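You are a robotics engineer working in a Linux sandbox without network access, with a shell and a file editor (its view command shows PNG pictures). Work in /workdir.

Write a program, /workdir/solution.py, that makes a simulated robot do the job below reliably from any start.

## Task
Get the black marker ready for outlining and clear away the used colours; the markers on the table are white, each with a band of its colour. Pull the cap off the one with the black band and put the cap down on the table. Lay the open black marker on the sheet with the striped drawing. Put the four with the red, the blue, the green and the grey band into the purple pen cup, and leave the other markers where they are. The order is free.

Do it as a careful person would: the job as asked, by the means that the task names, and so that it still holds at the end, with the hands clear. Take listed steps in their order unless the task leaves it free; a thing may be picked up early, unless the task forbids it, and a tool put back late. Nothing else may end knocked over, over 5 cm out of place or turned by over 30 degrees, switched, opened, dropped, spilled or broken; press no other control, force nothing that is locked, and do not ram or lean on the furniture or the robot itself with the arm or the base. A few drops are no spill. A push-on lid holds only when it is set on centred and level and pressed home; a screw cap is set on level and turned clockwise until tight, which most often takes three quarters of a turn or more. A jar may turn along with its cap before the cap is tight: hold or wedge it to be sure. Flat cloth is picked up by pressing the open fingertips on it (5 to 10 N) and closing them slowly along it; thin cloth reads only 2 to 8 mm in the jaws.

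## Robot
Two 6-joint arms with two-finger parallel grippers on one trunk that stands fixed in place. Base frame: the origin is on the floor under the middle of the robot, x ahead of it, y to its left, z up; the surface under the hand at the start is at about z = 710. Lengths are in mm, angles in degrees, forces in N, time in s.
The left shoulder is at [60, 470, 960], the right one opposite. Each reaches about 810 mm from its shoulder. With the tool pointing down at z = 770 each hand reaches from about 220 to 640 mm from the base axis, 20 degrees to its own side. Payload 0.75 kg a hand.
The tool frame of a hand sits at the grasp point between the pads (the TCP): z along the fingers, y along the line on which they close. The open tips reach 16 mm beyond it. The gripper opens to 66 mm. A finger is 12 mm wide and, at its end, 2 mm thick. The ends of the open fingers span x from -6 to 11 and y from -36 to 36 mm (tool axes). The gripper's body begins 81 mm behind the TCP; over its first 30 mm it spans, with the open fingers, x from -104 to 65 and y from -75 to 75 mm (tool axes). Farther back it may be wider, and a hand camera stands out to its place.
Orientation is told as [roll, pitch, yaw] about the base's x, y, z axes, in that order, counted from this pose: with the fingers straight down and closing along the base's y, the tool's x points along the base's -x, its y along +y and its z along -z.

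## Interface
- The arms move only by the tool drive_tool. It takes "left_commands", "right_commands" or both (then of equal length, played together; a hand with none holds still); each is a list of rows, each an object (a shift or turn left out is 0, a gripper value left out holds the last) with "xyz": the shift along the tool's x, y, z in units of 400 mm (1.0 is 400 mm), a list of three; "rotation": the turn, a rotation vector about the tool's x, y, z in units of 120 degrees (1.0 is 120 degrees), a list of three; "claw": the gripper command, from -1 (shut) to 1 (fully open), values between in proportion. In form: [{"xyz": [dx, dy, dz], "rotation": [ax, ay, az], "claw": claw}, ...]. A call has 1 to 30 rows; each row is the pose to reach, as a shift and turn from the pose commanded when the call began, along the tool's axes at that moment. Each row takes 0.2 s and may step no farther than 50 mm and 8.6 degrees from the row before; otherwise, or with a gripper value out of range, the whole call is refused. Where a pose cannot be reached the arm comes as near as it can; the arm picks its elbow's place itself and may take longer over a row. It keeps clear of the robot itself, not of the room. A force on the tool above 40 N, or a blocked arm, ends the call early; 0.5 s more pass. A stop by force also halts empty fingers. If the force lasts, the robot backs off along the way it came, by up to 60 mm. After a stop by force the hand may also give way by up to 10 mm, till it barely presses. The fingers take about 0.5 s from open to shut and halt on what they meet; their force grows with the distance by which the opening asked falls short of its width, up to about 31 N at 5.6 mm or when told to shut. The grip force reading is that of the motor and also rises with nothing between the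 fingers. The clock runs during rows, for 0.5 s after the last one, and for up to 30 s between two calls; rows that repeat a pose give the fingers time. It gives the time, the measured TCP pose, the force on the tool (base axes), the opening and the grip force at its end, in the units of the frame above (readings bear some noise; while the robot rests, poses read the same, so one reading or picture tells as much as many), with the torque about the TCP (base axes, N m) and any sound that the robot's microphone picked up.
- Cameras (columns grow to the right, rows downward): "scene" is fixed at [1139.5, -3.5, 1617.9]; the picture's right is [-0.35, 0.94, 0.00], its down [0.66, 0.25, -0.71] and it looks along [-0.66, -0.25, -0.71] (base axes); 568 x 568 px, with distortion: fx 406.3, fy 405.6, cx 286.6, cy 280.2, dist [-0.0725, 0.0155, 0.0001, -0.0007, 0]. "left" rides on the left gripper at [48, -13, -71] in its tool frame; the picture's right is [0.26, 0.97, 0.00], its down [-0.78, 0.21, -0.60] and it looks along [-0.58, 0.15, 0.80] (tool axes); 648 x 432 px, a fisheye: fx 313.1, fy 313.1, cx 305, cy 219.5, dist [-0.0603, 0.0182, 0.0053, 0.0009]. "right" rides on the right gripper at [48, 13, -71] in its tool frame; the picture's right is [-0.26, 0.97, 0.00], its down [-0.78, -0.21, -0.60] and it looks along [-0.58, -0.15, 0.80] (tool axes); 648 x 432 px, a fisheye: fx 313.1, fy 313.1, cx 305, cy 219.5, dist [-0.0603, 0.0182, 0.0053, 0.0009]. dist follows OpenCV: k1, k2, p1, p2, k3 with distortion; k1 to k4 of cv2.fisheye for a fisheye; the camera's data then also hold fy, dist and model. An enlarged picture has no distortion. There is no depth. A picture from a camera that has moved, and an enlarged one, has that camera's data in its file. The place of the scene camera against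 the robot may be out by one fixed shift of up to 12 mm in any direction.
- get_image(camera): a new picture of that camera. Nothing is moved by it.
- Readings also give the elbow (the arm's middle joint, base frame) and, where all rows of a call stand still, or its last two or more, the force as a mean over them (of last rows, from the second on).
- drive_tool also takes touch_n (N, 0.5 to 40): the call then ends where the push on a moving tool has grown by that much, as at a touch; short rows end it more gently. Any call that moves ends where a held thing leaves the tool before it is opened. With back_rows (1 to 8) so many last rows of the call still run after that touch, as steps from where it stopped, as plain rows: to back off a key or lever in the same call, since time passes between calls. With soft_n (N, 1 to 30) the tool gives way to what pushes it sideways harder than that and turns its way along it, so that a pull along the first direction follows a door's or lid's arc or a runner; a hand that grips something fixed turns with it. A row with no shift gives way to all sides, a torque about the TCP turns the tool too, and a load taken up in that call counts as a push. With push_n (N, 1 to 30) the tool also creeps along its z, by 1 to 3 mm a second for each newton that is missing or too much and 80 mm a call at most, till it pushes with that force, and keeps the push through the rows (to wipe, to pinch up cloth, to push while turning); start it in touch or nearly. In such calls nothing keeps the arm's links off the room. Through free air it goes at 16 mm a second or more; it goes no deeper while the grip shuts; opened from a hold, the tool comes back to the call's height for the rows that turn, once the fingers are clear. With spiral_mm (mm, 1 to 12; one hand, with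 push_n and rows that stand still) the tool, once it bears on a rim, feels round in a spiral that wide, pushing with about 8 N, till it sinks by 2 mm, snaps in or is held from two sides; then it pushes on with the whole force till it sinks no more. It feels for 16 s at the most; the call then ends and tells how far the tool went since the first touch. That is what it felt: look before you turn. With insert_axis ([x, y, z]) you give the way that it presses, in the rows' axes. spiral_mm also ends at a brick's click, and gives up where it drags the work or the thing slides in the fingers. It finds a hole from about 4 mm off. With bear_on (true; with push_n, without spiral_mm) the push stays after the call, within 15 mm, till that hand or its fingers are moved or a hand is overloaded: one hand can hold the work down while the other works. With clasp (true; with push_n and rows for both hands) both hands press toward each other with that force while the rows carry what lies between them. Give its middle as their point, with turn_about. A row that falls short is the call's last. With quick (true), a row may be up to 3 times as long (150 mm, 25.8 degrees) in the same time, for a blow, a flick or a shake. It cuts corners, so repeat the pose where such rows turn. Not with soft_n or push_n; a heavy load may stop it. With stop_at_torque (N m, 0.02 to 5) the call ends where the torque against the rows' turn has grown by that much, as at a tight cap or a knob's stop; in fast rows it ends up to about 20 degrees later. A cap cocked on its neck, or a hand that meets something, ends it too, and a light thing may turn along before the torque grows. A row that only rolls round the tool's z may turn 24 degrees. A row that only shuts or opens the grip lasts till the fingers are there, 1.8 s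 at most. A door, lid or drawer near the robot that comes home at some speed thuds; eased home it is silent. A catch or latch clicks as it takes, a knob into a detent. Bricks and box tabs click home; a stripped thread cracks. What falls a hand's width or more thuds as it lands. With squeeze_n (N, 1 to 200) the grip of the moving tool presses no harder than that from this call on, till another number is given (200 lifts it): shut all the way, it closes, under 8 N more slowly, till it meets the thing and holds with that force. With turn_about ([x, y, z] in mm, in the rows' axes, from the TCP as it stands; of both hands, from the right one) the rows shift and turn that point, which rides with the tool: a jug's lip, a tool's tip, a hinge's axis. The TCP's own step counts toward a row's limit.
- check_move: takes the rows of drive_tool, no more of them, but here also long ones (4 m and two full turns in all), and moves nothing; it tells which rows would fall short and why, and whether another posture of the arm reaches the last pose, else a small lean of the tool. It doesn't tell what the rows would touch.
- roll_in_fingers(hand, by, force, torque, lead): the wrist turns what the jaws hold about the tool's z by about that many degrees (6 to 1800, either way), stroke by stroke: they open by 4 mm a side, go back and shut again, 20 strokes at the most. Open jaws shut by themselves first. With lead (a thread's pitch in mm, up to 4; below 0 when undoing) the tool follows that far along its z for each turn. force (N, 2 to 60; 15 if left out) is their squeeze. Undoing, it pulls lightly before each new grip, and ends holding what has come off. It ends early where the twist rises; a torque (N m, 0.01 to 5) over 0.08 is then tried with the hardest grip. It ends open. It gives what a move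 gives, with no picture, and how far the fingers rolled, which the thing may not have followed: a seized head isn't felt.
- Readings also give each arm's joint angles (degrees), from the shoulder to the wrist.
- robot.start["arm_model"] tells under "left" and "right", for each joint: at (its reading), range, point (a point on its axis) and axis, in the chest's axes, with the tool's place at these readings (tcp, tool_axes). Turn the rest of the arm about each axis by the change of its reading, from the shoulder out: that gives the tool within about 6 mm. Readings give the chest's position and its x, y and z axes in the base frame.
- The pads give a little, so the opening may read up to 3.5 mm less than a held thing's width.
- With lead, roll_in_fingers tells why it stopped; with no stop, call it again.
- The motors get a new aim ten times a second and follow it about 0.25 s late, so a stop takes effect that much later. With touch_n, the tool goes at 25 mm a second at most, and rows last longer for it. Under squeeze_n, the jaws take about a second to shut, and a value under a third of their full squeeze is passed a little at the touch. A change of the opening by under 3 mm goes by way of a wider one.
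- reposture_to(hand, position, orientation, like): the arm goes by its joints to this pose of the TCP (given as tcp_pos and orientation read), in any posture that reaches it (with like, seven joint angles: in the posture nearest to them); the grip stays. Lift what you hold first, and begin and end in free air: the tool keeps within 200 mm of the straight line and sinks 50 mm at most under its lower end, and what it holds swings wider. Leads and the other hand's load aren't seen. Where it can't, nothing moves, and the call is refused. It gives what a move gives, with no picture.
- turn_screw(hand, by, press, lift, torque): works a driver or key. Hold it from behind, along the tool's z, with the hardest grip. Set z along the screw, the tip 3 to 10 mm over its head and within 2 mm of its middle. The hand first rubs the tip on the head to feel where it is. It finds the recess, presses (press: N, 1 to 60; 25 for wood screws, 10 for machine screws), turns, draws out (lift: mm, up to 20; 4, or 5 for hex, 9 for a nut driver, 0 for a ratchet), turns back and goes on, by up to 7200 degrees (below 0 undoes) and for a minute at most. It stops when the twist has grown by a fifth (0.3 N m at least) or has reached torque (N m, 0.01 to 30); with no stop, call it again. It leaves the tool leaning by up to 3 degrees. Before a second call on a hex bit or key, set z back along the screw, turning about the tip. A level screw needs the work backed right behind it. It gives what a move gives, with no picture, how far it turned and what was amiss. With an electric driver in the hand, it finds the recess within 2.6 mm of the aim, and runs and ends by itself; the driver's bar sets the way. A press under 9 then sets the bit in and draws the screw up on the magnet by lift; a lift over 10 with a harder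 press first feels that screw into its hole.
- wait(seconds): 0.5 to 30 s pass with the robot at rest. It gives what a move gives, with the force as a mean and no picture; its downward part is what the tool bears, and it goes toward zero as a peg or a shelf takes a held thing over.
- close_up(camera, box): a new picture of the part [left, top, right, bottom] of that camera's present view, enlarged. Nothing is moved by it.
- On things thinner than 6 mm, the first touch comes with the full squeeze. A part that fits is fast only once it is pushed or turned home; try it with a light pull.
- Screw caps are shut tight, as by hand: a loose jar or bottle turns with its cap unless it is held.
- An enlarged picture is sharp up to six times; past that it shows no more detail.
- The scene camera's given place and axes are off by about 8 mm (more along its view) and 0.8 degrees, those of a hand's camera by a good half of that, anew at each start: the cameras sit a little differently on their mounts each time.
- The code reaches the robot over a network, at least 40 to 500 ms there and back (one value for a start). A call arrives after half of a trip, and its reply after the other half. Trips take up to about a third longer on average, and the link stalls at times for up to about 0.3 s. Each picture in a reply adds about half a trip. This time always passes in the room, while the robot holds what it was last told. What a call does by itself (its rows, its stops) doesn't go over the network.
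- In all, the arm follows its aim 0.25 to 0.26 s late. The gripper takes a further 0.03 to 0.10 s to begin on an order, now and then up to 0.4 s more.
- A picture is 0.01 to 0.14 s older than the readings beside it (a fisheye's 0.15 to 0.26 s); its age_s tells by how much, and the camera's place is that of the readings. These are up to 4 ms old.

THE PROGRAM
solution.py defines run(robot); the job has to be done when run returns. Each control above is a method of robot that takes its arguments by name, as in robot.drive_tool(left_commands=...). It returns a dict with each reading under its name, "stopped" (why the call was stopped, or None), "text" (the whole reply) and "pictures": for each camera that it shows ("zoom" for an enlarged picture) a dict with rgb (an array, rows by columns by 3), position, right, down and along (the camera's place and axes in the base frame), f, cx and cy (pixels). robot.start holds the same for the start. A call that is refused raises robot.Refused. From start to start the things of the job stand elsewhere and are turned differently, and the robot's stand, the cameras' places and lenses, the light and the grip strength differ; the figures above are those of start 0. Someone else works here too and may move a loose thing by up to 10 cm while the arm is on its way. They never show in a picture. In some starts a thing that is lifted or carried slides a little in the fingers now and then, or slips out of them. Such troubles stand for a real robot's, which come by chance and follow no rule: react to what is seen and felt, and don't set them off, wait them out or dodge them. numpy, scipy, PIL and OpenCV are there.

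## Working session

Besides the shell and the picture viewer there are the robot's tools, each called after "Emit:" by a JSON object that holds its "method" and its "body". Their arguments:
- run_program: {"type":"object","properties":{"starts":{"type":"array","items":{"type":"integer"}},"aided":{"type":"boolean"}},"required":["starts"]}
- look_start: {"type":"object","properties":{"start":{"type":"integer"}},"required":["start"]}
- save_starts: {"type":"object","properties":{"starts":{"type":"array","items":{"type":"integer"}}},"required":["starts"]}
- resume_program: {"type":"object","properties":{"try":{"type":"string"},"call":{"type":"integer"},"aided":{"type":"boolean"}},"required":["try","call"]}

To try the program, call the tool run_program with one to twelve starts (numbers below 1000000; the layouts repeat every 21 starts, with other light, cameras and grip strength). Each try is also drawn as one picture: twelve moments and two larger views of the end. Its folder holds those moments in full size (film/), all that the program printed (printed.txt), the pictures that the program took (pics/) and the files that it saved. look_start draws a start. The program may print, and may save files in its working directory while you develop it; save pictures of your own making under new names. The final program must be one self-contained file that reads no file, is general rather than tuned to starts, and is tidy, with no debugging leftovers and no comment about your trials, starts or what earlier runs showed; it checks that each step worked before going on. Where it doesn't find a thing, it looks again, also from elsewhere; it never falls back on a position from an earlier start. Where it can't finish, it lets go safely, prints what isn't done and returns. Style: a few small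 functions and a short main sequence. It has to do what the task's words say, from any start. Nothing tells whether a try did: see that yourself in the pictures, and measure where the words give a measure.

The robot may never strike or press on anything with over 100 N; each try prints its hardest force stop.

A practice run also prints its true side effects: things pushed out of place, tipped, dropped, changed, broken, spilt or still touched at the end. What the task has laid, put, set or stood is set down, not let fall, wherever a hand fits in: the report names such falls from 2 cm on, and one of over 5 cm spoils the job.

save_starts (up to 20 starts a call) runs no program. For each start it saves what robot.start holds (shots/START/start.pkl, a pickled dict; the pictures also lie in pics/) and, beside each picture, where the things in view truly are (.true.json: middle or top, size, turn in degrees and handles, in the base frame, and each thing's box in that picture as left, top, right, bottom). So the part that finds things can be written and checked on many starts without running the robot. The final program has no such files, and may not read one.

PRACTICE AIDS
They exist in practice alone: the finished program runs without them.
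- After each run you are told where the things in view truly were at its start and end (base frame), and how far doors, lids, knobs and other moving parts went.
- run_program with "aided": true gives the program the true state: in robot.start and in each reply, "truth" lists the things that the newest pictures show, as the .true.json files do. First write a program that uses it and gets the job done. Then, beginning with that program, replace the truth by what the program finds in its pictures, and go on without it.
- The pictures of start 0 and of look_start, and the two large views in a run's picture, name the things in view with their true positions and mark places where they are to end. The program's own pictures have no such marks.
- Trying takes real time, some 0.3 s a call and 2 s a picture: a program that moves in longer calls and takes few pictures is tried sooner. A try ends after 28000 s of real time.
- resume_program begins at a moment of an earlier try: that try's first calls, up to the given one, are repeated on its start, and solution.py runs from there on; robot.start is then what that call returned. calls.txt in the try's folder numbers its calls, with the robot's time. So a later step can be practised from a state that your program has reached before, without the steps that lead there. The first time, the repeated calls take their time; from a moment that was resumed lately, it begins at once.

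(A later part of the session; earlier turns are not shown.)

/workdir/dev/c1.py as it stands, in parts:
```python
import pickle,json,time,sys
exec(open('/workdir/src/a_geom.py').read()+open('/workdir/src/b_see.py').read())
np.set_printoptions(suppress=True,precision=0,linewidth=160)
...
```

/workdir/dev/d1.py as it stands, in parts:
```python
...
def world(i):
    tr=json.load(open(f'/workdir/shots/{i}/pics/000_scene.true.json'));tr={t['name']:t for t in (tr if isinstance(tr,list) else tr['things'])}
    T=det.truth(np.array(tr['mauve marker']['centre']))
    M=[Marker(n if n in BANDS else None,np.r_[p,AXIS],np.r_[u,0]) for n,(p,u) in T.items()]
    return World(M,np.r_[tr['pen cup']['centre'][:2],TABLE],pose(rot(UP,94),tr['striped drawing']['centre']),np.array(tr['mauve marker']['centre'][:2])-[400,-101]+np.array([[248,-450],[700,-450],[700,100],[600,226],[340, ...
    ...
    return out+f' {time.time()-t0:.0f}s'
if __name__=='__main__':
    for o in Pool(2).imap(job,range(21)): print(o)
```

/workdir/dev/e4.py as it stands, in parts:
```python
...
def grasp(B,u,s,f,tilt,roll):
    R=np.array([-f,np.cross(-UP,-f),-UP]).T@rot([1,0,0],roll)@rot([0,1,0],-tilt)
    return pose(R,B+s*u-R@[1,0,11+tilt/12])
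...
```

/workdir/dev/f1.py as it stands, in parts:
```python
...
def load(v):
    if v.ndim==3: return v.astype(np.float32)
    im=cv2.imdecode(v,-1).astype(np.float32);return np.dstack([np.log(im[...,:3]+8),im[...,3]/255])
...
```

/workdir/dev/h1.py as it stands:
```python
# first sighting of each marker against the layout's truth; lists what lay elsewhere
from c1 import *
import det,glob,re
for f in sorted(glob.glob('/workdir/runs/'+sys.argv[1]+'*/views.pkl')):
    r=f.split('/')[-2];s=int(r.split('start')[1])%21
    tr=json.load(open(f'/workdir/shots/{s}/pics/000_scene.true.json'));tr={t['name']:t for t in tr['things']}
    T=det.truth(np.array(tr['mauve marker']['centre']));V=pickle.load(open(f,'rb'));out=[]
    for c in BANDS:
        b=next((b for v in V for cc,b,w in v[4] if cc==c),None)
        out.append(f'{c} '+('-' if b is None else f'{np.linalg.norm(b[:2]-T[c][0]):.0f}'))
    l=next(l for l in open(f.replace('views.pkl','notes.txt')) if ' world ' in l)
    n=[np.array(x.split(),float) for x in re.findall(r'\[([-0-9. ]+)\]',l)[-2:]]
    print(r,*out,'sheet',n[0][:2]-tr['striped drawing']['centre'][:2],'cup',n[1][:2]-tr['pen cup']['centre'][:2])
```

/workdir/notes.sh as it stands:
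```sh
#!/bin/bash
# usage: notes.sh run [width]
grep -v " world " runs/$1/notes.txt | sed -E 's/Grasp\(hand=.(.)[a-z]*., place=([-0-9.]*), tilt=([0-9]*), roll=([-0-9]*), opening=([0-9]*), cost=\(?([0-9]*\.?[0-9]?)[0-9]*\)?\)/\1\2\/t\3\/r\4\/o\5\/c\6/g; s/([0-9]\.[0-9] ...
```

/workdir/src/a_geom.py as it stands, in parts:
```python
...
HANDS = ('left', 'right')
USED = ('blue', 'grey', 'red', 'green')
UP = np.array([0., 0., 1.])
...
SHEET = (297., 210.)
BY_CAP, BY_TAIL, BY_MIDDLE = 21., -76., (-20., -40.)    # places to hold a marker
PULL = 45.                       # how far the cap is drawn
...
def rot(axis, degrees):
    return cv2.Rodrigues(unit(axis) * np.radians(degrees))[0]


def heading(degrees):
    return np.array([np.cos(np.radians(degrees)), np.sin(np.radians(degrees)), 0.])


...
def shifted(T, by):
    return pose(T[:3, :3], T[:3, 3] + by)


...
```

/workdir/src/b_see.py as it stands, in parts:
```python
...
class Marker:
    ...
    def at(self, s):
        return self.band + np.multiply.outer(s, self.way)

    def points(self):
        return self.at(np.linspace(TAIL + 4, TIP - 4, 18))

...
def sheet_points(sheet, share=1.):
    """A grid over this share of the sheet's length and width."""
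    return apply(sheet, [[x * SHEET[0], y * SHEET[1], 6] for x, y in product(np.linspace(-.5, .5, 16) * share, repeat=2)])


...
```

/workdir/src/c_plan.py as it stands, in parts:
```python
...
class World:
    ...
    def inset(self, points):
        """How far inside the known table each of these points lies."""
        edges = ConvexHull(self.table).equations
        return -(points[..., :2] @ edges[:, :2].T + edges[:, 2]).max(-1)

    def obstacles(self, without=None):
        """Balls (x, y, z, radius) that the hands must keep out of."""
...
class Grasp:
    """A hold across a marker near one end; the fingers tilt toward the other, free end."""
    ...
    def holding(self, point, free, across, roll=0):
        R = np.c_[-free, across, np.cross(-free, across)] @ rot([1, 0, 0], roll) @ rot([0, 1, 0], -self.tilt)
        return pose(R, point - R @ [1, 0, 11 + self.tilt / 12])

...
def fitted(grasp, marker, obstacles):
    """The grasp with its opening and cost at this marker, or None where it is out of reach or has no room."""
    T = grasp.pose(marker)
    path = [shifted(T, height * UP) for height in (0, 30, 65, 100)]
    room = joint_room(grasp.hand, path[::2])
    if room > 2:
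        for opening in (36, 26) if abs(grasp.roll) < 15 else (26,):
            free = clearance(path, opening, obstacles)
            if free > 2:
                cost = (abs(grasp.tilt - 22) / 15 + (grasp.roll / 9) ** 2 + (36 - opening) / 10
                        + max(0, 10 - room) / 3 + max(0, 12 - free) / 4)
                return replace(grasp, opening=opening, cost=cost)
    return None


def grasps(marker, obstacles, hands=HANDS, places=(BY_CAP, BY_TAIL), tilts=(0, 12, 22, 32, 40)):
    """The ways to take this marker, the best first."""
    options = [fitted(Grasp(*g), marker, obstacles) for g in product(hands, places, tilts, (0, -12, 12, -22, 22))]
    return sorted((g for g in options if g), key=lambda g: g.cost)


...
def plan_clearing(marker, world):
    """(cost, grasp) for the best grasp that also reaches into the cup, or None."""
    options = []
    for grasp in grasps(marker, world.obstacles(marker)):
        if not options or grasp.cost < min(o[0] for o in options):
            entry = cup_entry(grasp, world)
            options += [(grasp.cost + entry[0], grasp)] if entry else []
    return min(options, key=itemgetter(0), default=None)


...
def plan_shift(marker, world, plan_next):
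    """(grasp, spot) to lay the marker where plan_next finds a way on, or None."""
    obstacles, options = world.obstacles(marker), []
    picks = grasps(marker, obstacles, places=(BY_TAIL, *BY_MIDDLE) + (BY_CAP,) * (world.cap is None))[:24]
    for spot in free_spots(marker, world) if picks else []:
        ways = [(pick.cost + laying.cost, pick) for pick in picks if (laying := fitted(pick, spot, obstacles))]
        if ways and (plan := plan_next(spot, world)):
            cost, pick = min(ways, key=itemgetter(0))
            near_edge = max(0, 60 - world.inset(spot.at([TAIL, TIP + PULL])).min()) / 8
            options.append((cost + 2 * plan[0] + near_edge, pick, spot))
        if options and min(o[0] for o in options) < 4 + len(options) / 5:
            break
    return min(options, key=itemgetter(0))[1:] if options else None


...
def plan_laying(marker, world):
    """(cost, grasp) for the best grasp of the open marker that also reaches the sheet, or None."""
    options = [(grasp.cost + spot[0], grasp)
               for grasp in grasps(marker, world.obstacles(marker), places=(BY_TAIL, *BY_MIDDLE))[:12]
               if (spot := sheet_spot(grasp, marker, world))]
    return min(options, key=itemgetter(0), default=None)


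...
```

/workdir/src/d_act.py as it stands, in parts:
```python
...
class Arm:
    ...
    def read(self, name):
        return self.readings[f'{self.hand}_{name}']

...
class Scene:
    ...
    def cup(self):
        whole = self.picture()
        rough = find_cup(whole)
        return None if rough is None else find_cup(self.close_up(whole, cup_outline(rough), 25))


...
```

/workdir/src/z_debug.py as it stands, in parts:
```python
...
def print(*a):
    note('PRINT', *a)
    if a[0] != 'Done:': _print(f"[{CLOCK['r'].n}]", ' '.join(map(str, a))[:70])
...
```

Emit:
{"method": "run_program", "body": {"starts": [47,29,32,35,36,38,39,41]}}

```text
start 47: the program ran to its end; ended at 1001 s after 682 calls; force stops 0; side effects: none; picture: runs/014_start47/film.png
truly, at the start (base frame, mm): black marker middle [567.0, -237.0, 716.0], turned -88.0 degrees; white table top [490.0, -355.0, 710.0], turned -90.0 degrees; striped drawing middle [402.0, -327.0, 711.0], its own corners [[290.0, -184.0, 710.0], [305.0, -479.0, 719.0], [513.0, -467.0, 726.0], [488.0, -181.0, 730.0]], 100% lying open; red marker middle [346.0, -61.0, 716.0], turned -177.0 degrees; pen cup middle [441.0, 123.0, 759.0], turned 122.0 degrees; grey marker middle [568.0, -34.0, 716.0], turned 79.0 degrees; cornflower blue marker middle [590.0, -130.0, 716.0], turned -26.0 degrees; emerald green marker middle [358.0, 184.0, 716.0], turned -44.0 degrees; red marker cap middle [398.0, -45.0, 716.0], turned -154.0 degrees; emerald green marker cap middle [356.0, 238.0, 716.0], turned -22.0 degrees; mauve marker middle [450.0, -101.0, 716.0], turned 86.0 degrees; peach marker middle [475.0, -89.0, 716.0], turned 101.0 degrees; rose pink marker middle [492.0, -107.0, 716.0],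 turned 103.0 degrees; mauve marker cap middle [463.0, -155.0, 716.0], turned 87.0 degrees; peach marker cap middle [486.0, -142.0, 716.0], turned 103.0 degrees; cornflower blue marker cap middle [538.0, -112.0, 716.0], turned -16.0 degrees
truly, at the end (base frame, mm): black marker middle [407.0, -320.0, 716.0], turned -42.0 degrees; white table top [490.0, -355.0, 710.0], turned -90.0 degrees; striped drawing middle [399.0, -325.0, 711.0], its own corners [[297.0, -175.0, 710.0], [293.0, -470.0, 719.0], [500.0, -472.0, 726.0], [495.0, -186.0, 730.0]], 100% lying open; red marker middle [454.0, 126.0, 779.0], turned -121.0 degrees; pen cup middle [444.0, 125.0, 759.0], turned 123.0 degrees; grey marker middle [463.0, 118.0, 772.0], turned -35.0 degrees; cornflower blue marker middle [459.0, 136.0, 774.0], turned -138.0 degrees; emerald green marker middle [441.0, 126.0, 776.0], turned 179.0 degrees; emerald green marker cap middle [458.0, 124.0, 828.0], turned 179.0 degrees; cornflower blue marker cap middle [475.0, 150.0, 824.0], turned -138.0 degrees; grey marker cap middle [481.0, 136.0, 820.0], turned -35.0 degrees
truly, parts that move: table drawer slides from 0 (shut) to 300 (open) mm: 0 at the start, 0 to 0 on the way, 0 at the end

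start 29: the program ran to its end; ended at 1063 s after 702 calls; force stops 0; side effects: none; picture: runs/014_start29/film.png
truly, at the start (base frame, mm): black marker middle [517.0, -187.0, 716.0], turned -88.0 degrees; white table top [440.0, -305.0, 710.0], turned -90.0 degrees; striped drawing middle [352.0, -277.0, 711.0], its own corners [[240.0, -134.0, 710.0], [255.0, -429.0, 719.0], [463.0, -417.0, 726.0], [438.0, -131.0, 730.0]], 100% lying open; red marker middle [296.0, -11.0, 716.0], turned -177.0 degrees; pen cup middle [433.0, 143.0, 759.0], turned -21.0 degrees; grey marker middle [518.0, 16.0, 716.0], turned 79.0 degrees; cornflower blue marker middle [540.0, -80.0, 716.0], turned -26.0 degrees; emerald green marker middle [308.0, 234.0, 716.0], turned -44.0 degrees; red marker cap middle [348.0, 5.0, 716.0], turned -154.0 degrees; emerald green marker cap middle [306.0, 288.0, 716.0], turned -22.0 degrees; peach marker middle [425.0, -39.0, 716.0], turned 101.0 degrees; mauve marker middle [400.0, -51.0, 716.0], turned 86.0 degrees; rose pink marker middle [442.0, -57.0, 716.0], turned 103.0 degrees; mauve marker cap middle [413.0, -105.0, 716.0], turned 87.0 degrees; peach marker cap middle [436.0, -92.0, 716.0], turned 103.0 degrees; rose pink marker cap middle [453.0, -111.0, 716.0], turned 101.0 degrees
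truly, at the end (base frame, mm): black marker middle [358.0, -270.0, 716.0], turned -180.0 degrees; white table top [440.0, -305.0, 710.0], turned -90.0 degrees; striped drawing middle [355.0, -274.0, 711.0], its own corners [[241.0, -132.0, 710.0], [260.0, -427.0, 719.0], [467.0, -413.0, 726.0], [439.0, -128.0, 730.0]], 100% lying open; red marker middle [442.0, 130.0, 772.0], turned -175.0 degrees; pen cup middle [433.0, 143.0, 759.0], turned -21.0 degrees; grey marker middle [450.0, 145.0, 774.0], turned 19.0 degrees; cornflower blue marker middle [436.0, 160.0, 772.0], turned -158.0 degrees; emerald green marker middle [436.0, 145.0, 774.0], turned -173.0 degrees; emerald green marker cap middle [459.0, 150.0, 824.0], turned -173.0 degrees; cornflower blue marker cap middle [461.0, 169.0, 820.0], turned -158.0 degrees; grey marker cap middle [472.0, 155.0, 823.0], turned 19.0 degrees; red marker cap middle [470.0, 133.0, 818.0], turned -175.0 degrees; black marker cap middle [305.0, 69.0, 716.0], turned -82.0 degrees
truly, parts that move: table drawer slides from 0 (shut) to 300 (open) mm: 0 at the start, 0 to 0 on the way, 0 at the end
[519] the marker slipped out of the right hand

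start 32: the program ran to its end; ended at 861 s after 657 calls; force stops 0; side effects: none; picture: runs/014_start32/film.png
truly, at the start (base frame, mm): black marker middle [517.0, -187.0, 716.0], turned -88.0 degrees; white table top [440.0, -305.0, 710.0], turned -90.0 degrees; striped drawing middle [352.0, -277.0, 711.0], its own corners [[240.0, -134.0, 710.0], [255.0, -429.0, 719.0], [463.0, -417.0, 726.0], [438.0, -131.0, 730.0]], 100% lying open; red marker middle [296.0, -11.0, 716.0], turned -177.0 degrees; pen cup middle [406.0, 127.0, 759.0], turned -119.0 degrees; grey marker middle [518.0, 16.0, 716.0], turned 79.0 degrees; cornflower blue marker middle [540.0, -80.0, 716.0], turned -26.0 degrees; emerald green marker middle [308.0, 234.0, 716.0], turned -44.0 degrees; red marker cap middle [348.0, 5.0, 716.0], turned -154.0 degrees; mauve marker middle [400.0, -51.0, 716.0], turned 86.0 degrees; peach marker middle [425.0, -39.0, 716.0], turned 101.0 degrees; rose pink marker middle [442.0, -57.0, 716.0], turned 103.0 degrees; emerald green marker cap middle [306.0, 288.0, 716.0], turned -22.0 degrees; peach marker cap middle [436.0, -92.0, 716.0], turned 103.0 degrees; mauve marker cap middle [413.0, -105.0, 716.0], turned 87.0 degrees; cornflower blue marker cap middle [488.0, -62.0, 716.0], turned -16.0 degrees
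truly, at the end (base frame, mm): black marker middle [357.0, -274.0, 716.0], turned -5.0 degrees; white table top [440.0, -305.0, 710.0], turned -90.0 degrees; striped drawing middle [353.0, -278.0, 711.0], its own corners [[234.0, -140.0, 710.0], [263.0, -434.0, 719.0], [470.0, -412.0, 726.0], [432.0, -128.0, 730.0]], 100% lying open; red marker middle [420.0, 140.0, 775.0], turned 139.0 degrees; pen cup middle [407.0, 127.0, 759.0], turned -119.0 degrees; grey marker middle [405.0, 146.0, 772.0], turned -2.0 degrees; cornflower blue marker middle [419.0, 122.0, 771.0], turned -141.0 degrees; emerald green marker middle [411.0, 130.0, 775.0], turned -174.0 degrees; grey marker cap middle [427.0, 161.0, 820.0], turned -2.0 degrees; black marker cap middle [299.0, 217.0, 716.0], turned -100.0 degrees; red marker cap middle [436.0, 153.0, 826.0], turned 139.0 degrees; emerald green marker cap middle [430.0, 135.0, 826.0], turned -174.0 degrees; cornflower blue marker cap middle [442.0, 138.0, 818.0], turned -141.0 degrees
truly, parts that move: table drawer slides from 0 (shut) to 300 (open) mm: 0 at the start, 0 to 0 on the way, 0 at the end

start 35: the program ran to its end; ended at 1155 s after 730 calls; force stops 0; side effects: none; picture: runs/014_start35/film.png
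truly, at the start (base frame, mm): black marker middle [517.0, -237.0, 716.0], turned -88.0 degrees; white table top [440.0, -355.0, 710.0], turned -90.0 degrees; striped drawing middle [352.0, -326.0, 711.0], its own corners [[240.0, -183.0, 710.0], [255.0, -479.0, 719.0], [463.0, -467.0, 726.0], [438.0, -181.0, 730.0]], 100% lying open; red marker middle [296.0, -61.0, 716.0], turned -177.0 degrees; pen cup middle [388.0, 80.0, 759.0], turned 120.0 degrees; grey marker middle [518.0, -34.0, 716.0], turned 79.0 degrees; cornflower blue marker middle [540.0, -130.0, 716.0], turned -26.0 degrees; emerald green marker middle [308.0, 184.0, 716.0], turned -44.0 degrees; red marker cap middle [348.0, -45.0, 716.0], turned -154.0 degrees; emerald green marker cap middle [306.0, 238.0, 716.0], turned -22.0 degrees; peach marker middle [425.0, -89.0, 716.0], turned 101.0 degrees; mauve marker middle [400.0, -101.0, 716.0], turned 86.0 degrees; mauve marker cap middle [413.0, -154.0, 716.0], turned 87.0 degrees; peach marker cap middle [436.0, -142.0, 716.0], turned 103.0 degrees; rose pink marker cap middle [453.0, -161.0, 716.0], turned 101.0 degrees; rose pink marker middle [442.0, -107.0, 716.0], turned 103.0 degrees
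truly, at the end (base frame, mm): black marker middle [359.0, -314.0, 716.0], turned 156.0 degrees; white table top [440.0, -355.0, 710.0], turned -90.0 degrees; striped drawing middle [358.0, -326.0, 711.0], its own corners [[239.0, -189.0, 710.0], [269.0, -483.0, 719.0], [475.0, -461.0, 726.0], [436.0, -176.0, 730.0]], 100% lying open; red marker middle [409.0, 80.0, 774.0], turned -176.0 degrees; pen cup middle [391.0, 81.0, 759.0], turned 121.0 degrees; grey marker middle [405.0, 66.0, 772.0], turned -71.0 degrees; cornflower blue marker middle [397.0, 95.0, 772.0], turned -150.0 degrees; emerald green marker middle [396.0, 80.0, 775.0], turned -179.0 degrees; black marker cap middle [303.0, 166.0, 716.0], turned -100.0 degrees; emerald green marker cap middle [418.0, 79.0, 825.0], turned -179.0 degrees; cornflower blue marker cap middle [424.0, 99.0, 818.0], turned -150.0 degrees; red marker cap middle [430.0, 87.0, 824.0], turned -176.0 degrees; grey marker cap middle [430.0, 74.0, 820.0], turned -71.0 degrees
truly, parts that move: table drawer slides from 0 (shut) to 300 (open) mm: 0 at the start, 0 to 0 on the way, 0 at the end
[249] the marker slipped out of the right hand

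start 36: the program ran to its end; ended at 1100 s after 703 calls; force stops 0; side effects: none; picture: runs/014_start36/film.png
truly, at the start (base frame, mm): black marker middle [517.0, -187.0, 716.0], turned -88.0 degrees; white table top [440.0, -305.0, 710.0], turned -90.0 degrees; striped drawing middle [352.0, -277.0, 711.0], its own corners [[240.0, -134.0, 710.0], [255.0, -429.0, 719.0], [463.0, -417.0, 726.0], [438.0, -131.0, 730.0]], 100% lying open; red marker middle [296.0, -11.0, 716.0], turned -177.0 degrees; pen cup middle [445.0, 173.0, 759.0], turned 136.0 degrees; grey marker middle [518.0, 16.0, 716.0], turned 79.0 degrees; cornflower blue marker middle [540.0, -80.0, 716.0], turned -26.0 degrees; emerald green marker middle [308.0, 234.0, 716.0], turned -44.0 degrees; mauve marker cap middle [413.0, -105.0, 716.0], turned 87.0 degrees; peach marker cap middle [436.0, -92.0, 716.0], turned 103.0 degrees; mauve marker middle [400.0, -51.0, 716.0], turned 86.0 degrees; red marker cap middle [348.0, 5.0, 716.0], turned -154.0 degrees; rose pink marker cap middle [453.0, -111.0, 716.0], turned 101.0 degrees; rose pink marker middle [442.0, -57.0, 716.0], turned 103.0 degrees; peach marker middle [425.0, -39.0, 716.0], turned 101.0 degrees; cornflower blue marker cap middle [488.0, -62.0, 716.0], turned -16.0 degrees
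truly, at the end (base frame, mm): black marker middle [357.0, -268.0, 717.0], turned 64.0 degrees; white table top [440.0, -305.0, 710.0], turned -90.0 degrees; striped drawing middle [356.0, -276.0, 711.0], its own corners [[243.0, -133.0, 710.0], [259.0, -428.0, 720.0], [468.0, -415.0, 729.0], [441.0, -130.0, 730.0]], 100% lying open; red marker middle [452.0, 163.0, 772.0], turned -148.0 degrees; pen cup middle [445.0, 178.0, 759.0], turned 133.0 degrees; grey marker middle [444.0, 198.0, 772.0], turned 4.0 degrees; cornflower blue marker middle [461.0, 181.0, 774.0], turned 172.0 degrees; emerald green marker middle [449.0, 176.0, 775.0], turned -166.0 degrees; grey marker cap middle [467.0, 210.0, 820.0], turned 4.0 degrees; emerald green marker cap middle [471.0, 176.0, 824.0], turned -166.0 degrees; red marker cap middle [478.0, 162.0, 820.0], turned -148.0 degrees; cornflower blue marker cap middle [484.0, 175.0, 823.0], turned 172.0 degrees; black marker cap middle [307.0, 70.0, 716.0], turned -81.0 degrees
truly, parts that move: table drawer slides from 0 (shut) to 300 (open) mm: 0 at the start, 0 to 0 on the way, 0 at the end

start 38: the program ran to its end; ended at 1046 s after 670 calls; force stops 0; side effects: none; picture: runs/014_start38/film.png
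truly, at the start (base frame, mm): black marker middle [517.0, -237.0, 716.0], turned -88.0 degrees; white table top [440.0, -355.0, 710.0], turned -90.0 degrees; striped drawing middle [352.0, -327.0, 711.0], its own corners [[240.0, -184.0, 710.0], [255.0, -479.0, 719.0], [463.0, -467.0, 726.0], [438.0, -181.0, 730.0]], 100% lying open; red marker middle [296.0, -61.0, 716.0], turned -177.0 degrees; pen cup middle [416.0, 118.0, 759.0], turned -54.0 degrees; grey marker middle [518.0, -34.0, 716.0], turned 79.0 degrees; cornflower blue marker middle [540.0, -130.0, 716.0], turned -26.0 degrees; emerald green marker middle [308.0, 184.0, 716.0], turned -44.0 degrees; mauve marker cap middle [413.0, -155.0, 716.0], turned 87.0 degrees; rose pink marker cap middle [453.0, -161.0, 716.0], turned 101.0 degrees; peach marker cap middle [436.0, -142.0, 716.0], turned 103.0 degrees; mauve marker middle [400.0, -101.0, 716.0], turned 86.0 degrees; rose pink marker middle [442.0, -107.0, 716.0], turned 103.0 degrees; black marker cap middle [522.0, -183.0, 716.0], turned -101.0 degrees; peach marker middle [425.0, -89.0, 716.0], turned 101.0 degrees; cornflower blue marker cap middle [488.0, -112.0, 716.0], turned -16.0 degrees
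truly, at the end (base frame, mm): black marker middle [360.0, -324.0, 716.0], turned -175.0 degrees; white table top [440.0, -355.0, 710.0], turned -90.0 degrees; striped drawing middle [357.0, -327.0, 711.0], its own corners [[236.0, -192.0, 710.0], [270.0, -485.0, 719.0], [477.0, -460.0, 726.0], [434.0, -177.0, 730.0]], 100% lying open; red marker middle [426.0, 114.0, 773.0], turned 162.0 degrees; pen cup middle [418.0, 119.0, 759.0], turned -55.0 degrees; grey marker middle [437.0, 113.0, 772.0], turned 108.0 degrees; cornflower blue marker middle [421.0, 139.0, 772.0], turned 92.0 degrees; emerald green marker middle [415.0, 120.0, 777.0], turned 175.0 degrees; emerald green marker cap middle [430.0, 120.0, 829.0], turned 175.0 degrees; cornflower blue marker cap middle [445.0, 147.0, 820.0], turned 92.0 degrees; red marker cap middle [443.0, 133.0, 822.0], turned 162.0 degrees; grey marker cap middle [454.0, 133.0, 820.0], turned 108.0 degrees
truly, parts that move: table drawer slides from 0 (shut) to 300 (open) mm: 0 at the start, 0 to 0 on the way, 0 at the end

start 39: the program ran to its end; ended at 886 s after 668 calls; force stops 0; side effects: none; picture: runs/014_start39/film.png
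truly, at the start (base frame, mm): black marker middle [517.0, -187.0, 716.0], turned -88.0 degrees; white table top [440.0, -305.0, 710.0], turned -90.0 degrees; striped drawing middle [352.0, -277.0, 711.0], its own corners [[240.0, -134.0, 710.0], [255.0, -429.0, 719.0], [463.0, -417.0, 726.0], [438.0, -131.0, 730.0]], 100% lying open; red marker middle [296.0, -11.0, 716.0], turned -177.0 degrees; pen cup middle [432.0, 113.0, 759.0], turned -152.0 degrees; grey marker middle [518.0, 16.0, 716.0], turned 79.0 degrees; cornflower blue marker middle [540.0, -80.0, 716.0], turned -26.0 degrees; emerald green marker middle [308.0, 234.0, 716.0], turned -44.0 degrees; emerald green marker cap middle [306.0, 288.0, 716.0], turned -22.0 degrees; red marker cap middle [348.0, 5.0, 716.0], turned -154.0 degrees; peach marker middle [425.0, -39.0, 716.0], turned 101.0 degrees; mauve marker middle [400.0, -51.0, 716.0], turned 86.0 degrees; rose pink marker middle [442.0, -57.0, 716.0], turned 103.0 degrees; mauve marker cap middle [413.0, -105.0, 716.0], turned 87.0 degrees; peach marker cap middle [436.0, -92.0, 716.0], turned 103.0 degrees; cornflower blue marker cap middle [488.0, -62.0, 716.0], turned -16.0 degrees
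truly, at the end (base frame, mm): black marker middle [360.0, -275.0, 716.0], turned -167.0 degrees; white table top [440.0, -305.0, 710.0], turned -90.0 degrees; striped drawing middle [357.0, -278.0, 711.0], its own corners [[235.0, -142.0, 710.0], [270.0, -436.0, 719.0], [476.0, -411.0, 726.0], [433.0, -127.0, 730.0]], 100% lying open; red marker middle [447.0, 108.0, 771.0], turned -151.0 degrees; pen cup middle [434.0, 115.0, 759.0], turned -152.0 degrees; grey marker middle [428.0, 135.0, 773.0], turned -1.0 degrees; cornflower blue marker middle [449.0, 129.0, 775.0], turned -141.0 degrees; emerald green marker middle [439.0, 117.0, 776.0], turned -177.0 degrees; grey marker cap middle [446.0, 153.0, 821.0], turned -1.0 degrees; black marker cap middle [307.0, 166.0, 716.0], turned -85.0 degrees; emerald green marker cap middle [456.0, 119.0, 828.0], turned -177.0 degrees; cornflower blue marker cap middle [464.0, 141.0, 826.0], turned -141.0 degrees; red marker cap middle [471.0, 123.0, 818.0], turned -151.0 degrees
truly, parts that move: table drawer slides from 0 (shut) to 300 (open) mm: 0 at the start, 0 to 0 on the way, 0 at the end

start 41: the program ran to its end; ended at 882 s after 678 calls; force stops 0; side effects: none; picture: runs/014_start41/film.png
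truly, at the start (base frame, mm): black marker middle [517.0, -187.0, 716.0], turned -88.0 degrees; white table top [440.0, -305.0, 710.0], turned -90.0 degrees; striped drawing middle [352.0, -277.0, 711.0], its own corners [[240.0, -134.0, 710.0], [255.0, -429.0, 719.0], [463.0, -417.0, 726.0], [438.0, -131.0, 730.0]], 100% lying open; red marker middle [296.0, -11.0, 716.0], turned -177.0 degrees; pen cup middle [423.0, 125.0, 759.0], turned 79.0 degrees; grey marker middle [518.0, 16.0, 716.0], turned 79.0 degrees; cornflower blue marker middle [540.0, -80.0, 716.0], turned -26.0 degrees; emerald green marker middle [308.0, 234.0, 716.0], turned -44.0 degrees; mauve marker cap middle [413.0, -105.0, 716.0], turned 87.0 degrees; mauve marker middle [400.0, -51.0, 716.0], turned 86.0 degrees; peach marker cap middle [436.0, -92.0, 716.0], turned 103.0 degrees; rose pink marker cap middle [453.0, -111.0, 716.0], turned 101.0 degrees; red marker cap middle [348.0, 5.0, 716.0], turned -154.0 degrees; peach marker middle [425.0, -39.0, 716.0], turned 101.0 degrees; rose pink marker middle [442.0, -57.0, 716.0], turned 103.0 degrees; cornflower blue marker cap middle [488.0, -62.0, 716.0], turned -16.0 degrees
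truly, at the end (base frame, mm): black marker middle [364.0, -274.0, 716.0], turned -174.0 degrees; white table top [440.0, -305.0, 710.0], turned -90.0 degrees; striped drawing middle [361.0, -277.0, 711.0], its own corners [[243.0, -139.0, 710.0], [270.0, -433.0, 719.0], [477.0, -413.0, 726.0], [441.0, -128.0, 730.0]], 100% lying open; red marker middle [434.0, 119.0, 775.0], turned -175.0 degrees; pen cup middle [428.0, 126.0, 759.0], turned 79.0 degrees; grey marker middle [445.0, 135.0, 774.0], turned 1.0 degrees; cornflower blue marker middle [446.0, 119.0, 773.0], turned -124.0 degrees; emerald green marker middle [427.0, 131.0, 774.0], turned 144.0 degrees; black marker cap middle [295.0, 166.0, 716.0], turned -85.0 degrees; grey marker cap middle [455.0, 155.0, 824.0], turned 1.0 degrees; emerald green marker cap middle [450.0, 135.0, 823.0], turned 144.0 degrees; red marker cap middle [454.0, 118.0, 826.0], turned -175.0 degrees; cornflower blue marker cap middle [463.0, 138.0, 821.0], turned -124.0 degrees
truly, parts that move: table drawer slides from 0 (shut) to 300 (open) mm: 0 at the start, 0 to 0 on the way, 0 at the end
```

```bash
cd /workdir; cat > dev/ends.py <<'EOF'
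import pickle,sys,cv2,glob,numpy as np
ims=[]
for f in sorted(sum((glob.glob(f'/workdir/runs/{a}*/views.pkl') for a in sys.argv[1:]),[])):
    v=[v for v in pickle.load(open(f,'rb')) if v[3][2]>1300][-1];im=cv2.imdecode(v[1],-1)[...,:3].astype(float)
    rgb=np.ascontiguousarray(np.uint8(np.clip(im*180/np.percentile(im,90),0,255))[60:920,:380,::-1]);cv2.putText(rgb,f.split('/')[-2][9:],(300,40),0,1.2,(0,0,255),2)
    ims.append(cv2.resize(rgb,None,fx=.55,fy=.55,interpolation=cv2.INTER_AREA))
cv2.imwrite('/tmp/o.png',np.hstack(ims))
EOF
python3 dev/ends.py 014; grep -c "heard pop" runs/01[1-4]*/notes.txt | cut -d: -f2 | paste -s; for s in 29 35; do ./notes.sh 014_start$s 130 | grep -v unsettled | grep -B4 -A2 "slipped"; done; cd dev; python3 h1.py 014; grep -h " pull " ../runs/01[34]*/notes.txt | cut -d' ' -f3- | paste -s -d'|'
```

```text
1	1	1	1	1	1	1	1	0	1	1	1	1	1	1	1	1	1	1	1	1	1
[515 784s] tips -0.44
[516 786s] grip 11.5 24.2 [ 0.5 -0.6 0.8]
[518 788s] inland [0. 0. 0.] 152.29
[519 790s] STOPPED stopped in row 1 (right hand): the held thing left the tool; the commanded pose is now the [135.4, 252.5, 1080.
[519 790s] PRINT the marker slipped out of the right hand
[536 804s] shift Marker(colour='black', band=([315., 0., 716.]), way=([-0.2, 1. , 0. ]))
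[543 832s] sight black r-76.0/t22/r0/o36/c0.0 [('black', ([ 0.8, -0.2, 0. ]), (-1.49))]
[245 421s] grip 11.8 24.0 [ 1.3 -0.8 2.1]
[247 423s] inland [0. 0. 0.] 163.05
[249 426s] STOPPED stopped in row 9 (right hand): the held thing left the tool; the commanded pose is now the [139.5, 253.5, 1078.
[249 426s] SOUND heard thud
[249 426s] PRINT the marker slipped out of the right hand
[270 467s] sight grey r21.0/t22/r0/o36/c0.0 [('grey', ([0.7, 0.5, 0. ]), (0.99))]
[292 493s] lower [19.4 18.4 14.4 14.3 14.3] [ 6. 6.1 8.5 12.3] [ 0.3 0.3 14.2] [-10.3, -6.7, 6.5]
014_start29 black 2 blue 2 red 1 green 0 grey 2 sheet [4. 3.] cup [ 1. -1.]
014_start32 black 2 blue 3 red 4 green 6 grey 5 sheet [4. 6.] cup [ 2. -4.]
014_start35 black 5 blue 3 red 3 green 2 grey 5 sheet [ 8. 12.] cup [2. 3.]
014_start36 black 5 blue 6 red 5 green 5 grey 7 sheet [0. 6.] cup [ 0. -2.]
014_start38 black 3 blue 2 red 2 green 3 grey 4 sheet [4. 1.] cup [ 3. -4.]
014_start39 black 4 blue 7 red 4 green 2 grey 5 sheet [4. 3.] cup [-1.  0.]
014_start41 black 5 blue 4 red 6 green 5 grey 3 sheet [12.  3.] cup [ 6. -2.]
014_start47 black 4 blue 2 red 3 green 4 grey 3 sheet [10.  5.] cup [ 2. -1.]
pull [ 6.8 44.1 -0.2] [5.2, -9.7, 2.9] 11.6 11.3|pull [ 7.8 44.4 -0.4] [6.4, -8.8, -2.8] 11.8 11.4|pull [-8.7 44.5 -0. ] [10.4, -6.6, -1.0] 12.0 11.5|pull [ 8.2 44.2 -0.1] [6.7, -8.5, -4.1] 11.9 11.6|pull [-9.5 44.  -0.2] [9.6, -13.5, 0.0] 11.6 11.8|pull [-7.7 45.1 -0.3] [7.1, -14.4, -0.1] 12.1 11.5|pull [ 8.1 44.8  0. ] [7.9, -7.6, 0.1] 11.7 11.2|pull [ 6.4 45.9 -0.1] [7.9, -7.9, -3.0] 11.9 11.8|pull [-7.5 45.3 -0.6] [6.1, -12.2, -0.3] 11.9 11.6|pull [-8.3 44.5  0.3] [2.6, -13.6, -2.7] 10.9 11.4|pull [-7.7 45.4 -0. ] [5.9, -8.5, -1.0] 11.9 11.6|pull [-9.5 44.7 -0. ] [7.2, -7.4, -3.1] 11.7 11.5|pull [-8.6 44.  -0.2] [7.4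, -16.2, 1.1] 11.8 11.6
```

View /tmp/o.png

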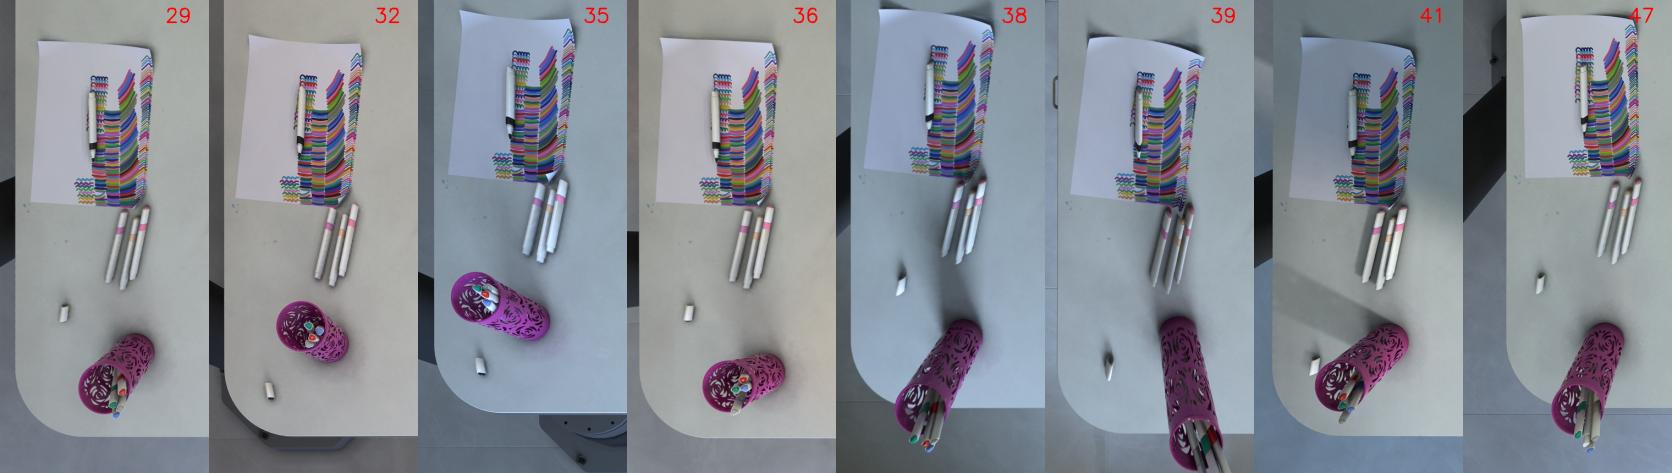

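```bash
cd /workdir/dev; cat > h4.py <<'EOF'
# planner under random moves of one thing
from d1 import *
import d1
def table(off):
    c=[[230+110-98*np.cos(a),245-110+98*np.sin(a)] for a in np.linspace(0,np.pi/2,6)]
    return np.array([[245,-560],[700,-560],[700,100],[560,231]]+c)+off
def trial(k):
    rng=np.random.default_rng(k);i=k%21;w=world(i);off=w.table[0]-[248,-450];w.table=table(off)
    kind=['blue','grey','red','green','black','cup','sheet'][k//21%7];slip=k//147%2
    for _ in range(500):
        d=heading(rng.uniform(0,360))*rng.uniform(*((0,60) if slip else (40,100)))
        if kind=='cup':
            c=w.cup+d;ok=w.inset(c)>35 and min(np.linalg.norm((m.points()-c)[:,:2],axis=1).min() for m in w.markers)>45 and KDTree(sheet_points(w.sheet)).query(c)[0]>45
            if ok: w.cup=c;break
        elif kind=='sheet':
            s=shifted(w.sheet,d);P=sheet_points(s)
            if w.inset(P).min()>-20 and KDTree(P).query(np.vstack([m.points() for m in w.markers]))[0].min()>8: w.sheet=s;break
        else:
            m=next(m for m in w.markers if m.colour==kind);way=rot(UP,rng.normal(0,25 if slip else 8))@m.way;n=Marker(kind,m.at(-30)+d+30*way,way)
            others=np.vstack([x.points() for x in w.markers if x is not m])
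            if w.inset(n.at(-30))>15 and KDTree(others).query(n.points())[0].min()>14 and np.linalg.norm((n.points()-w.cup)[:,:2],axis=1).min()>42:
                w.markers=[n if x is m else x for x in w.markers];break
    err=rng.normal(0,4,3)*[1,1,0]+[5,3,0];w.markers=[replace(m,band=m.band+err) for m in w.markers];w.cup=w.cup+err;w.sheet=shifted(w.sheet,err+[5,5,0]);w.table=w.table+err[:2]
    bad=[];t=time.time()
    for c in (*USED,'black'):
        if kind in USED and c!=kind: 
            if USED.index(kind)>(*USED,'black').index(c) and slip: w.markers=[x for x in w.markers if x.colour!=c];continue
        m=next(m for m in w.markers if m.colour==c);pl=plan_uncapping if c=='black' else plan_clearing
        if kind=='black' and c!='black' and slip: w.markers=[x for x in w.markers if x.colour!=c];continue
        if not pl(m,w) and not plan_shift(m,w,pl): bad.append(f"{c}@{m.band[:2]}{np.degrees(np.arctan2(m.way[1],m.way[0])):.0f} g{len(grasps(m,w.obstacles(m),places=(BY_TAIL,BY_CAP,*BY_MIDDLE)))}/{len(grasps(m,World([]).obstacles(),places=(BY_TAIL,BY_CAP,*BY_MIDDLE)))}")
        else: w.markers=[x for x in w.markers if x is not m]
        if c==kind and slip: break
    return k,i,kind,slip,d[:2],w.cup[:2],bad,time.time()-t
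if __name__=='__main__':
    ks=[int(a) for a in sys.argv[1:]] or [k for k in range(294) if not(k>=147 and k//21%7>4)]
    R=list(Pool(2).imap(trial,ks))
    for r in R:
        if r[6]: print(*r[:7],f'{r[7]:.0f}s')
    print(len(R),sum(bool(r[6]) for r in R),max(r[7] for r in R))
EOF
time timeout 3000 python3 h4.py
```

```text
2 2 blue 0 [64. 41.] [347.  53.] ['blue@[625. -76.]170 g0/3'] 13s
5 5 blue 0 [79. -0.] [442. 132.] ['blue@[ 642. -106.]151 g0/0'] 10s
7 7 blue 0 [89.  3.] [403. 185.] ['blue@[602. -10.]157 g0/0'] 12s
8 8 blue 0 [92. 31.] [432. 141.] ['blue@[602. -37.]154 g0/0'] 2s
15 15 blue 0 [71. 21.] [452. 179.] ['blue@[589. -40.]157 g0/0'] 4s
18 18 blue 0 [85. 49.] [436. 118.] ['blue@[597. -19.]168 g0/0'] 2s
19 19 blue 0 [55. 22.] [312.  88.] ['blue@[574. -42.]149 g0/0'] 2s
20 20 blue 0 [81. 58.] [432. 128.] ['blue@[600.  -5.]153 g0/1'] 2s
23 2 grey 0 [60. 52.] [352.  52.] ['grey@[628.  -8.]-107 g0/0'] 10s
24 3 grey 0 [-31.  56.] [415. 199.] ['grey@[486.  92.]-99 g0/53'] 5s
26 5 grey 0 [-54.   3.] [452. 131.] ['grey@[530. -55.]-81 g0/31'] 17s
29 8 grey 0 [67. 22.] [437. 146.] ['grey@[589.   9.]-91 g0/8'] 2s
31 10 grey 0 [48. 16.] [431. 108.] ['grey@[572.  10.]-81 g0/16'] 2s
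33 12 grey 0 [-70.  26.] [453. 146.] ['grey@[456.   6.]-85 g0/63'] 1s
36 15 grey 0 [27. 58.] [449. 180.] ['grey@[548.  49.]-92 g0/26'] 2s
44 2 red 0 [40. 39.] [353.  53.] ['red@[426.  -5.]20 g0/70'] 12s
58 16 red 0 [-16.  45.] [282.  85.] ['red@[315.  44.]14 g0/63'] 2s
148 1 blue 1 [-21. -25.] [409. 158.] ['blue@[ 500. -120.]-141 g0/35'] 0s
188 20 grey 1 [36. 25.] [434. 135.] ['grey@[568.  18.]-84 g0/19'] 0s
252 19 42.71619534492493
real	7m59.433s
user	15m47.317s
sys	0m2.061s
```

```bash
cd /workdir; python3 - <<'EOF'
def sub(f,a,b,n=1):
    s=open(f).read(); assert s.count(a)==n,(f,a,s.count(a)); open(f,'w').write(s.replace(a,b))
A,B,C,D,E='src/a_geom.py','src/b_see.py','src/c_plan.py','src/d_act.py','src/e_job.py'
sub(A,"BY_CAP, BY_TAIL, BY_MIDDLE = 21., -76., (-20., -40.)    # places to hold a marker","BY_CAP, BY_TAIL, BY_BARREL = 21., -76., (-4., -20., -40., -58., -76.)    # places to hold a marker")
sub(C,"11 + self.tilt / 12","11 + abs(self.tilt) / 12")
sub(C,"for opening in (36, 26) if abs(grasp.roll) < 15 else (26,):","for opening in (36, 26, 21)[abs(grasp.roll) > 15:]:")
sub(C,"(36 - opening) / 10","((36 - opening) / 9) ** 2")
sub(C,'''def grasps(marker, obstacles, hands=HANDS, places=(BY_CAP, BY_TAIL), tilts=(0, 12, 22, 32, 40)):
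    """The ways to take this marker, the best first."""
    options = [fitted(Grasp(*g), marker, obstacles) for g in product(hands, places, tilts, (0, -12, 12, -22, 22))]
''','''def grasps(marker, obstacles, hands, places, tilts, rolls=(0, -12, 12, -22, 22)):
    """The ways to take this marker, the best first."""
    options = [fitted(Grasp(*g), marker, obstacles) for g in product(hands, places, tilts, rolls)]
''')
sub(C,"for grasp in grasps(marker, world.obstacles(marker)):","for grasp in grasps(marker, world.obstacles(marker), HANDS, (BY_CAP, BY_TAIL), (12, 22, 32, 40)):")
sub(C,"""    picks = grasps(marker, obstacles, places=(BY_TAIL, *BY_MIDDLE) + (BY_CAP,) * (world.cap is None))[:24]
""","""    places = BY_BARREL if marker.colour == 'black' and world.cap is not None else (*BY_BARREL, BY_CAP)
    picks = grasps(marker, obstacles, HANDS, places, (-25, -12, 0, 12, 22, 32, 40, 47), range(-33, 34, 11))[:36]
""")
sub(C,"grasps(marker, world.obstacles(marker), places=(BY_TAIL, *BY_MIDDLE))[:12]","grasps(marker, world.obstacles(marker), HANDS, BY_BARREL, (0, 12, 22, 32, 40))[:20]")
s=open('dev/h4.py').read().replace("places=(BY_TAIL,BY_CAP,*BY_MIDDLE)","HANDS,(*BY_BARREL,BY_CAP),(-25,-12,0,12,22,32,40,47),range(-33,34,11)");open('dev/h4.py','w').write(s)
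EOF
cd dev; time python3 h4.py 2 5 7 8 15 18 19 20 23 24 26 29 31 33 36 44 58 148 188; python3 d1.py | cut -c1-210
```

```text
7 7 blue 0 [89.  3.] [403. 185.] ['blue@[602. -10.]157 g0/0'] 17s
20 20 blue 0 [81. 58.] [432. 128.] ['blue@[600.  -5.]153 g0/2'] 3s
23 2 grey 0 [60. 52.] [352.  52.] ['grey@[628.  -8.]-107 g0/0'] 15s
29 8 grey 0 [67. 22.] [437. 146.] ['grey@[589.   9.]-91 g0/23'] 3s
36 15 grey 0 [27. 58.] [449. 180.] ['grey@[548.  49.]-92 g0/71'] 3s
58 16 red 0 [-16.  45.] [282.  85.] ['red@[315.  44.]14 g0/172'] 4s
19 6 32.542065382003784
0 cup [418. 108.] |blu r21/22/0/36 c3 L4 |gre r21/22/0/36 c1 L4 |red r21/12/0/36 c2 L4 in60>104 |gre l21/32/0/36 c1 L4 in36>83 |blk r-58/22/0/36 [315. 125.] c2 r-76/22/0/36 l21/40/0/36 L13 True 6s
1 cup [402. 154.] |blu r21/22/0/36 c6 L4 |gre r21/22/12/36 c5 L3 |red l21/12/0/36 c2 L3 in60>60 |gre l21/22/0/36 c1 L4 in36>76 |blk r-76/22/0/36 [290. 175.] c2 r-76/22/0/36 l21/40/0/36 L14 True 9s
2 cup [343.  47.] |blu r21/32/0/36 c3 L3 |gre r21/32/12/36 c3 L2 |red r-76/22/0/36 c1 L1 in60>104 |gre l21/22/0/36 c1 L5 in36>126 |blk r-76/32/0/36 [490. 100.] c2 r-76/40/0/36 l21/22/0/36 L24 True 5s
3 cup [411. 197.] |blu l21/32/0/36 c4 L3 |gre SHIFT l-40/22/0/36 [390. 100.] |red l21/12/0/36 c1 L3 in60>104 |gre l21/22/0/36 c1 L4 in36>83 |blk r-40/22/0/36 [290.  50.] c4 r-76/22/0/36 l21/40/0/36 L46 True 12s
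4 cup [392. 176.] |blu l21/32/0/36 c4 L3 |gre l-76/22/12/36 c4 L2 |red SHIFT l-20/12/0/36 [315.  25.] |gre l21/22/0/36 c1 L5 in36>66 |blk r-76/22/0/36 [290. 200.] c3 r-76/32/0/36 l21/40/0/36 L14 True 13s
5 cup [441. 123.] |blu r21/22/0/36 c5 L4 |gre r21/22/12/36 c5 L2 |red r-76/22/0/36 c2 L4 in60>110 |gre l21/22/0/36 c0 L4 in36>66 |blk r-40/22/0/36 [340. -50.] c2 r-76/40/0/36 l21/22/0/36 L54 True 18s
6 cup [394. 103.] |blu r21/22/0/36 c2 L4 |gre r21/22/0/36 c1 L4 |red r21/12/0/36 c2 L3 in60>104 |gre l21/32/0/36 c1 L4 in36>66 |blk r-58/22/0/36 [290. 125.] c2 r-76/22/0/36 l21/40/0/36 L13 True 7s
7 cup [400. 180.] |blu l21/32/0/36 c4 L3 |gre l-76/22/12/36 c6 L1 |red l21/12/12/36 c5 L2 in60>60 |gre l21/22/0/36 c1 L5 in36>88 |blk r-76/22/0/36 [290. 200.] c3 r-76/32/0/36 l21/40/0/36 L14 True 9s
8 cup [433. 143.] |blu r21/22/0/36 c6 L4 |gre r21/22/12/36 c5 L3 |red l21/12/0/36 c2 L3 in60>60 |gre l21/22/0/36 c1 L6 in36>111 |blk r-40/22/0/36 [315.   0.] c3 r-76/40/0/36 l21/22/0/36 L55 True 3s
9 cup [398.  94.] |blu r21/22/0/36 c3 L2 |gre r21/22/12/36 c3 L3 |red SHIFT r-40/22/0/36 [315.  25.] |gre l21/22/0/36 c1 L6 in36>83 |blk r-76/22/0/36 [290. 125.] c2 r-76/22/0/36 l21/40/0/36 L14 True 6s
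10 cup [430.  98.] |blu r21/22/0/36 c3 L4 |gre r21/22/12/36 c3 L3 |red r21/12/22/26 c13 L2 in60>104 |gre l21/22/0/36 c1 L6 in36>111 |blk r-76/22/0/36 [315. 100.] c2 r-76/22/0/36 l21/40/0/36 L23 True 2s
11 cup [406. 127.] |blu r21/32/0/36 c5 L4 |gre r21/32/12/36 c4 L3 |red r21/12/12/36 c6 L2 in60>96 |gre l21/22/0/36 c1 L5 in36>83 |blk r-76/22/0/36 [315. 150.] c4 r-76/22/0/36 l21/40/0/36 L13 True 5s
12 cup [448. 149.] |blu l21/40/12/36 c7 L2 |gre r21/22/12/36 c7 L3 |red l21/12/0/36 c2 L4 in60>60 |gre l21/22/0/36 c1 L8 in36>111 |blk r-40/22/0/36 [315.   0.] c3 r-76/40/0/36 l21/22/0/36 L55 True 2s
13 cup [407. 116.] |blu r21/22/0/36 c5 L4 |gre r21/22/12/36 c4 L3 |red r21/12/22/26 c13 L2 in60>104 |gre l21/22/0/36 c1 L5 in36>83 |blk r-76/22/0/36 [315. 150.] c2 r-76/22/0/36 l21/40/0/36 L14 True 5s
14 cup [388.  80.] |blu r21/22/0/36 c2 L4 |gre r21/22/0/36 c1 L4 |red r21/12/12/36 c5 L2 in60>96 |gre l21/32/0/36 c1 L4 in36>66 |blk r-76/22/0/36 [490.  75.] c2 r-76/32/0/36 l21/32/0/36 L22 True 3s
15 cup [445. 173.] |blu l21/40/12/36 c7 L2 |gre r21/22/12/36 c7 L3 |red l21/22/-12/36 c2 L4 in60>104 |gre l21/22/0/36 c1 L8 in36>83 |blk r-76/22/0/36 [340.   0.] c2 r-76/40/0/36 l21/22/0/36 L55 True 2s
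16 cup [278.  83.] |blu r21/22/0/36 c4 L3 |gre l-76/40/0/36 c2 L2 |red r21/12/12/36 c8 L0 in60>104 |gre l21/32/0/36 c1 L6 in36>111 |blk r-76/22/0/36 [490.   0.] c2 r-76/32/0/36 l21/32/0/36 L33 True 4s
17 cup [416. 118.] |blu r21/12/0/36 c4 L4 |gre r21/32/0/36 c2 L4 |red r21/12/0/36 c2 L4 in60>110 |gre l21/32/0/36 c1 L4 in36>83 |blk r-40/22/0/36 [290. -50.] c2 r-76/40/0/36 l21/22/0/36 L64 True 7s
18 cup [432. 113.] |blu r21/32/0/36 c5 L4 |gre r21/32/12/36 c4 L3 |red r21/12/12/36 c5 L2 in60>96 |gre l21/22/0/36 c1 L6 in36>111 |blk r-58/22/0/36 [315. 100.] c2 r-76/22/0/36 l21/40/0/36 L23 True 2s
19 cup [305.  87.] |blu r21/22/0/36 c4 L3 |gre l-76/40/0/36 c2 L2 |red SHIFT l-40/22/0/36 [465.  25.] |gre l21/32/0/36 c2 L6 in36>126 |blk r-76/22/0/36 [490.   0.] c2 r-76/32/0/36 l21/32/0/36 L33 True 5s
20 cup [423. 125.] |blu r21/22/0/36 c5 L4 |gre r21/22/12/36 c4 L3 |red l21/12/0/36 c4 L2 in60>60 |gre l21/22/0/36 c1 L5 in36>111 |blk r-58/22/0/36 [315. 100.] c3 r-76/22/0/36 l21/40/0/36 L33 True 5s
real	2m8.029s
user	4m13.223s
sys	0m0.420s
```

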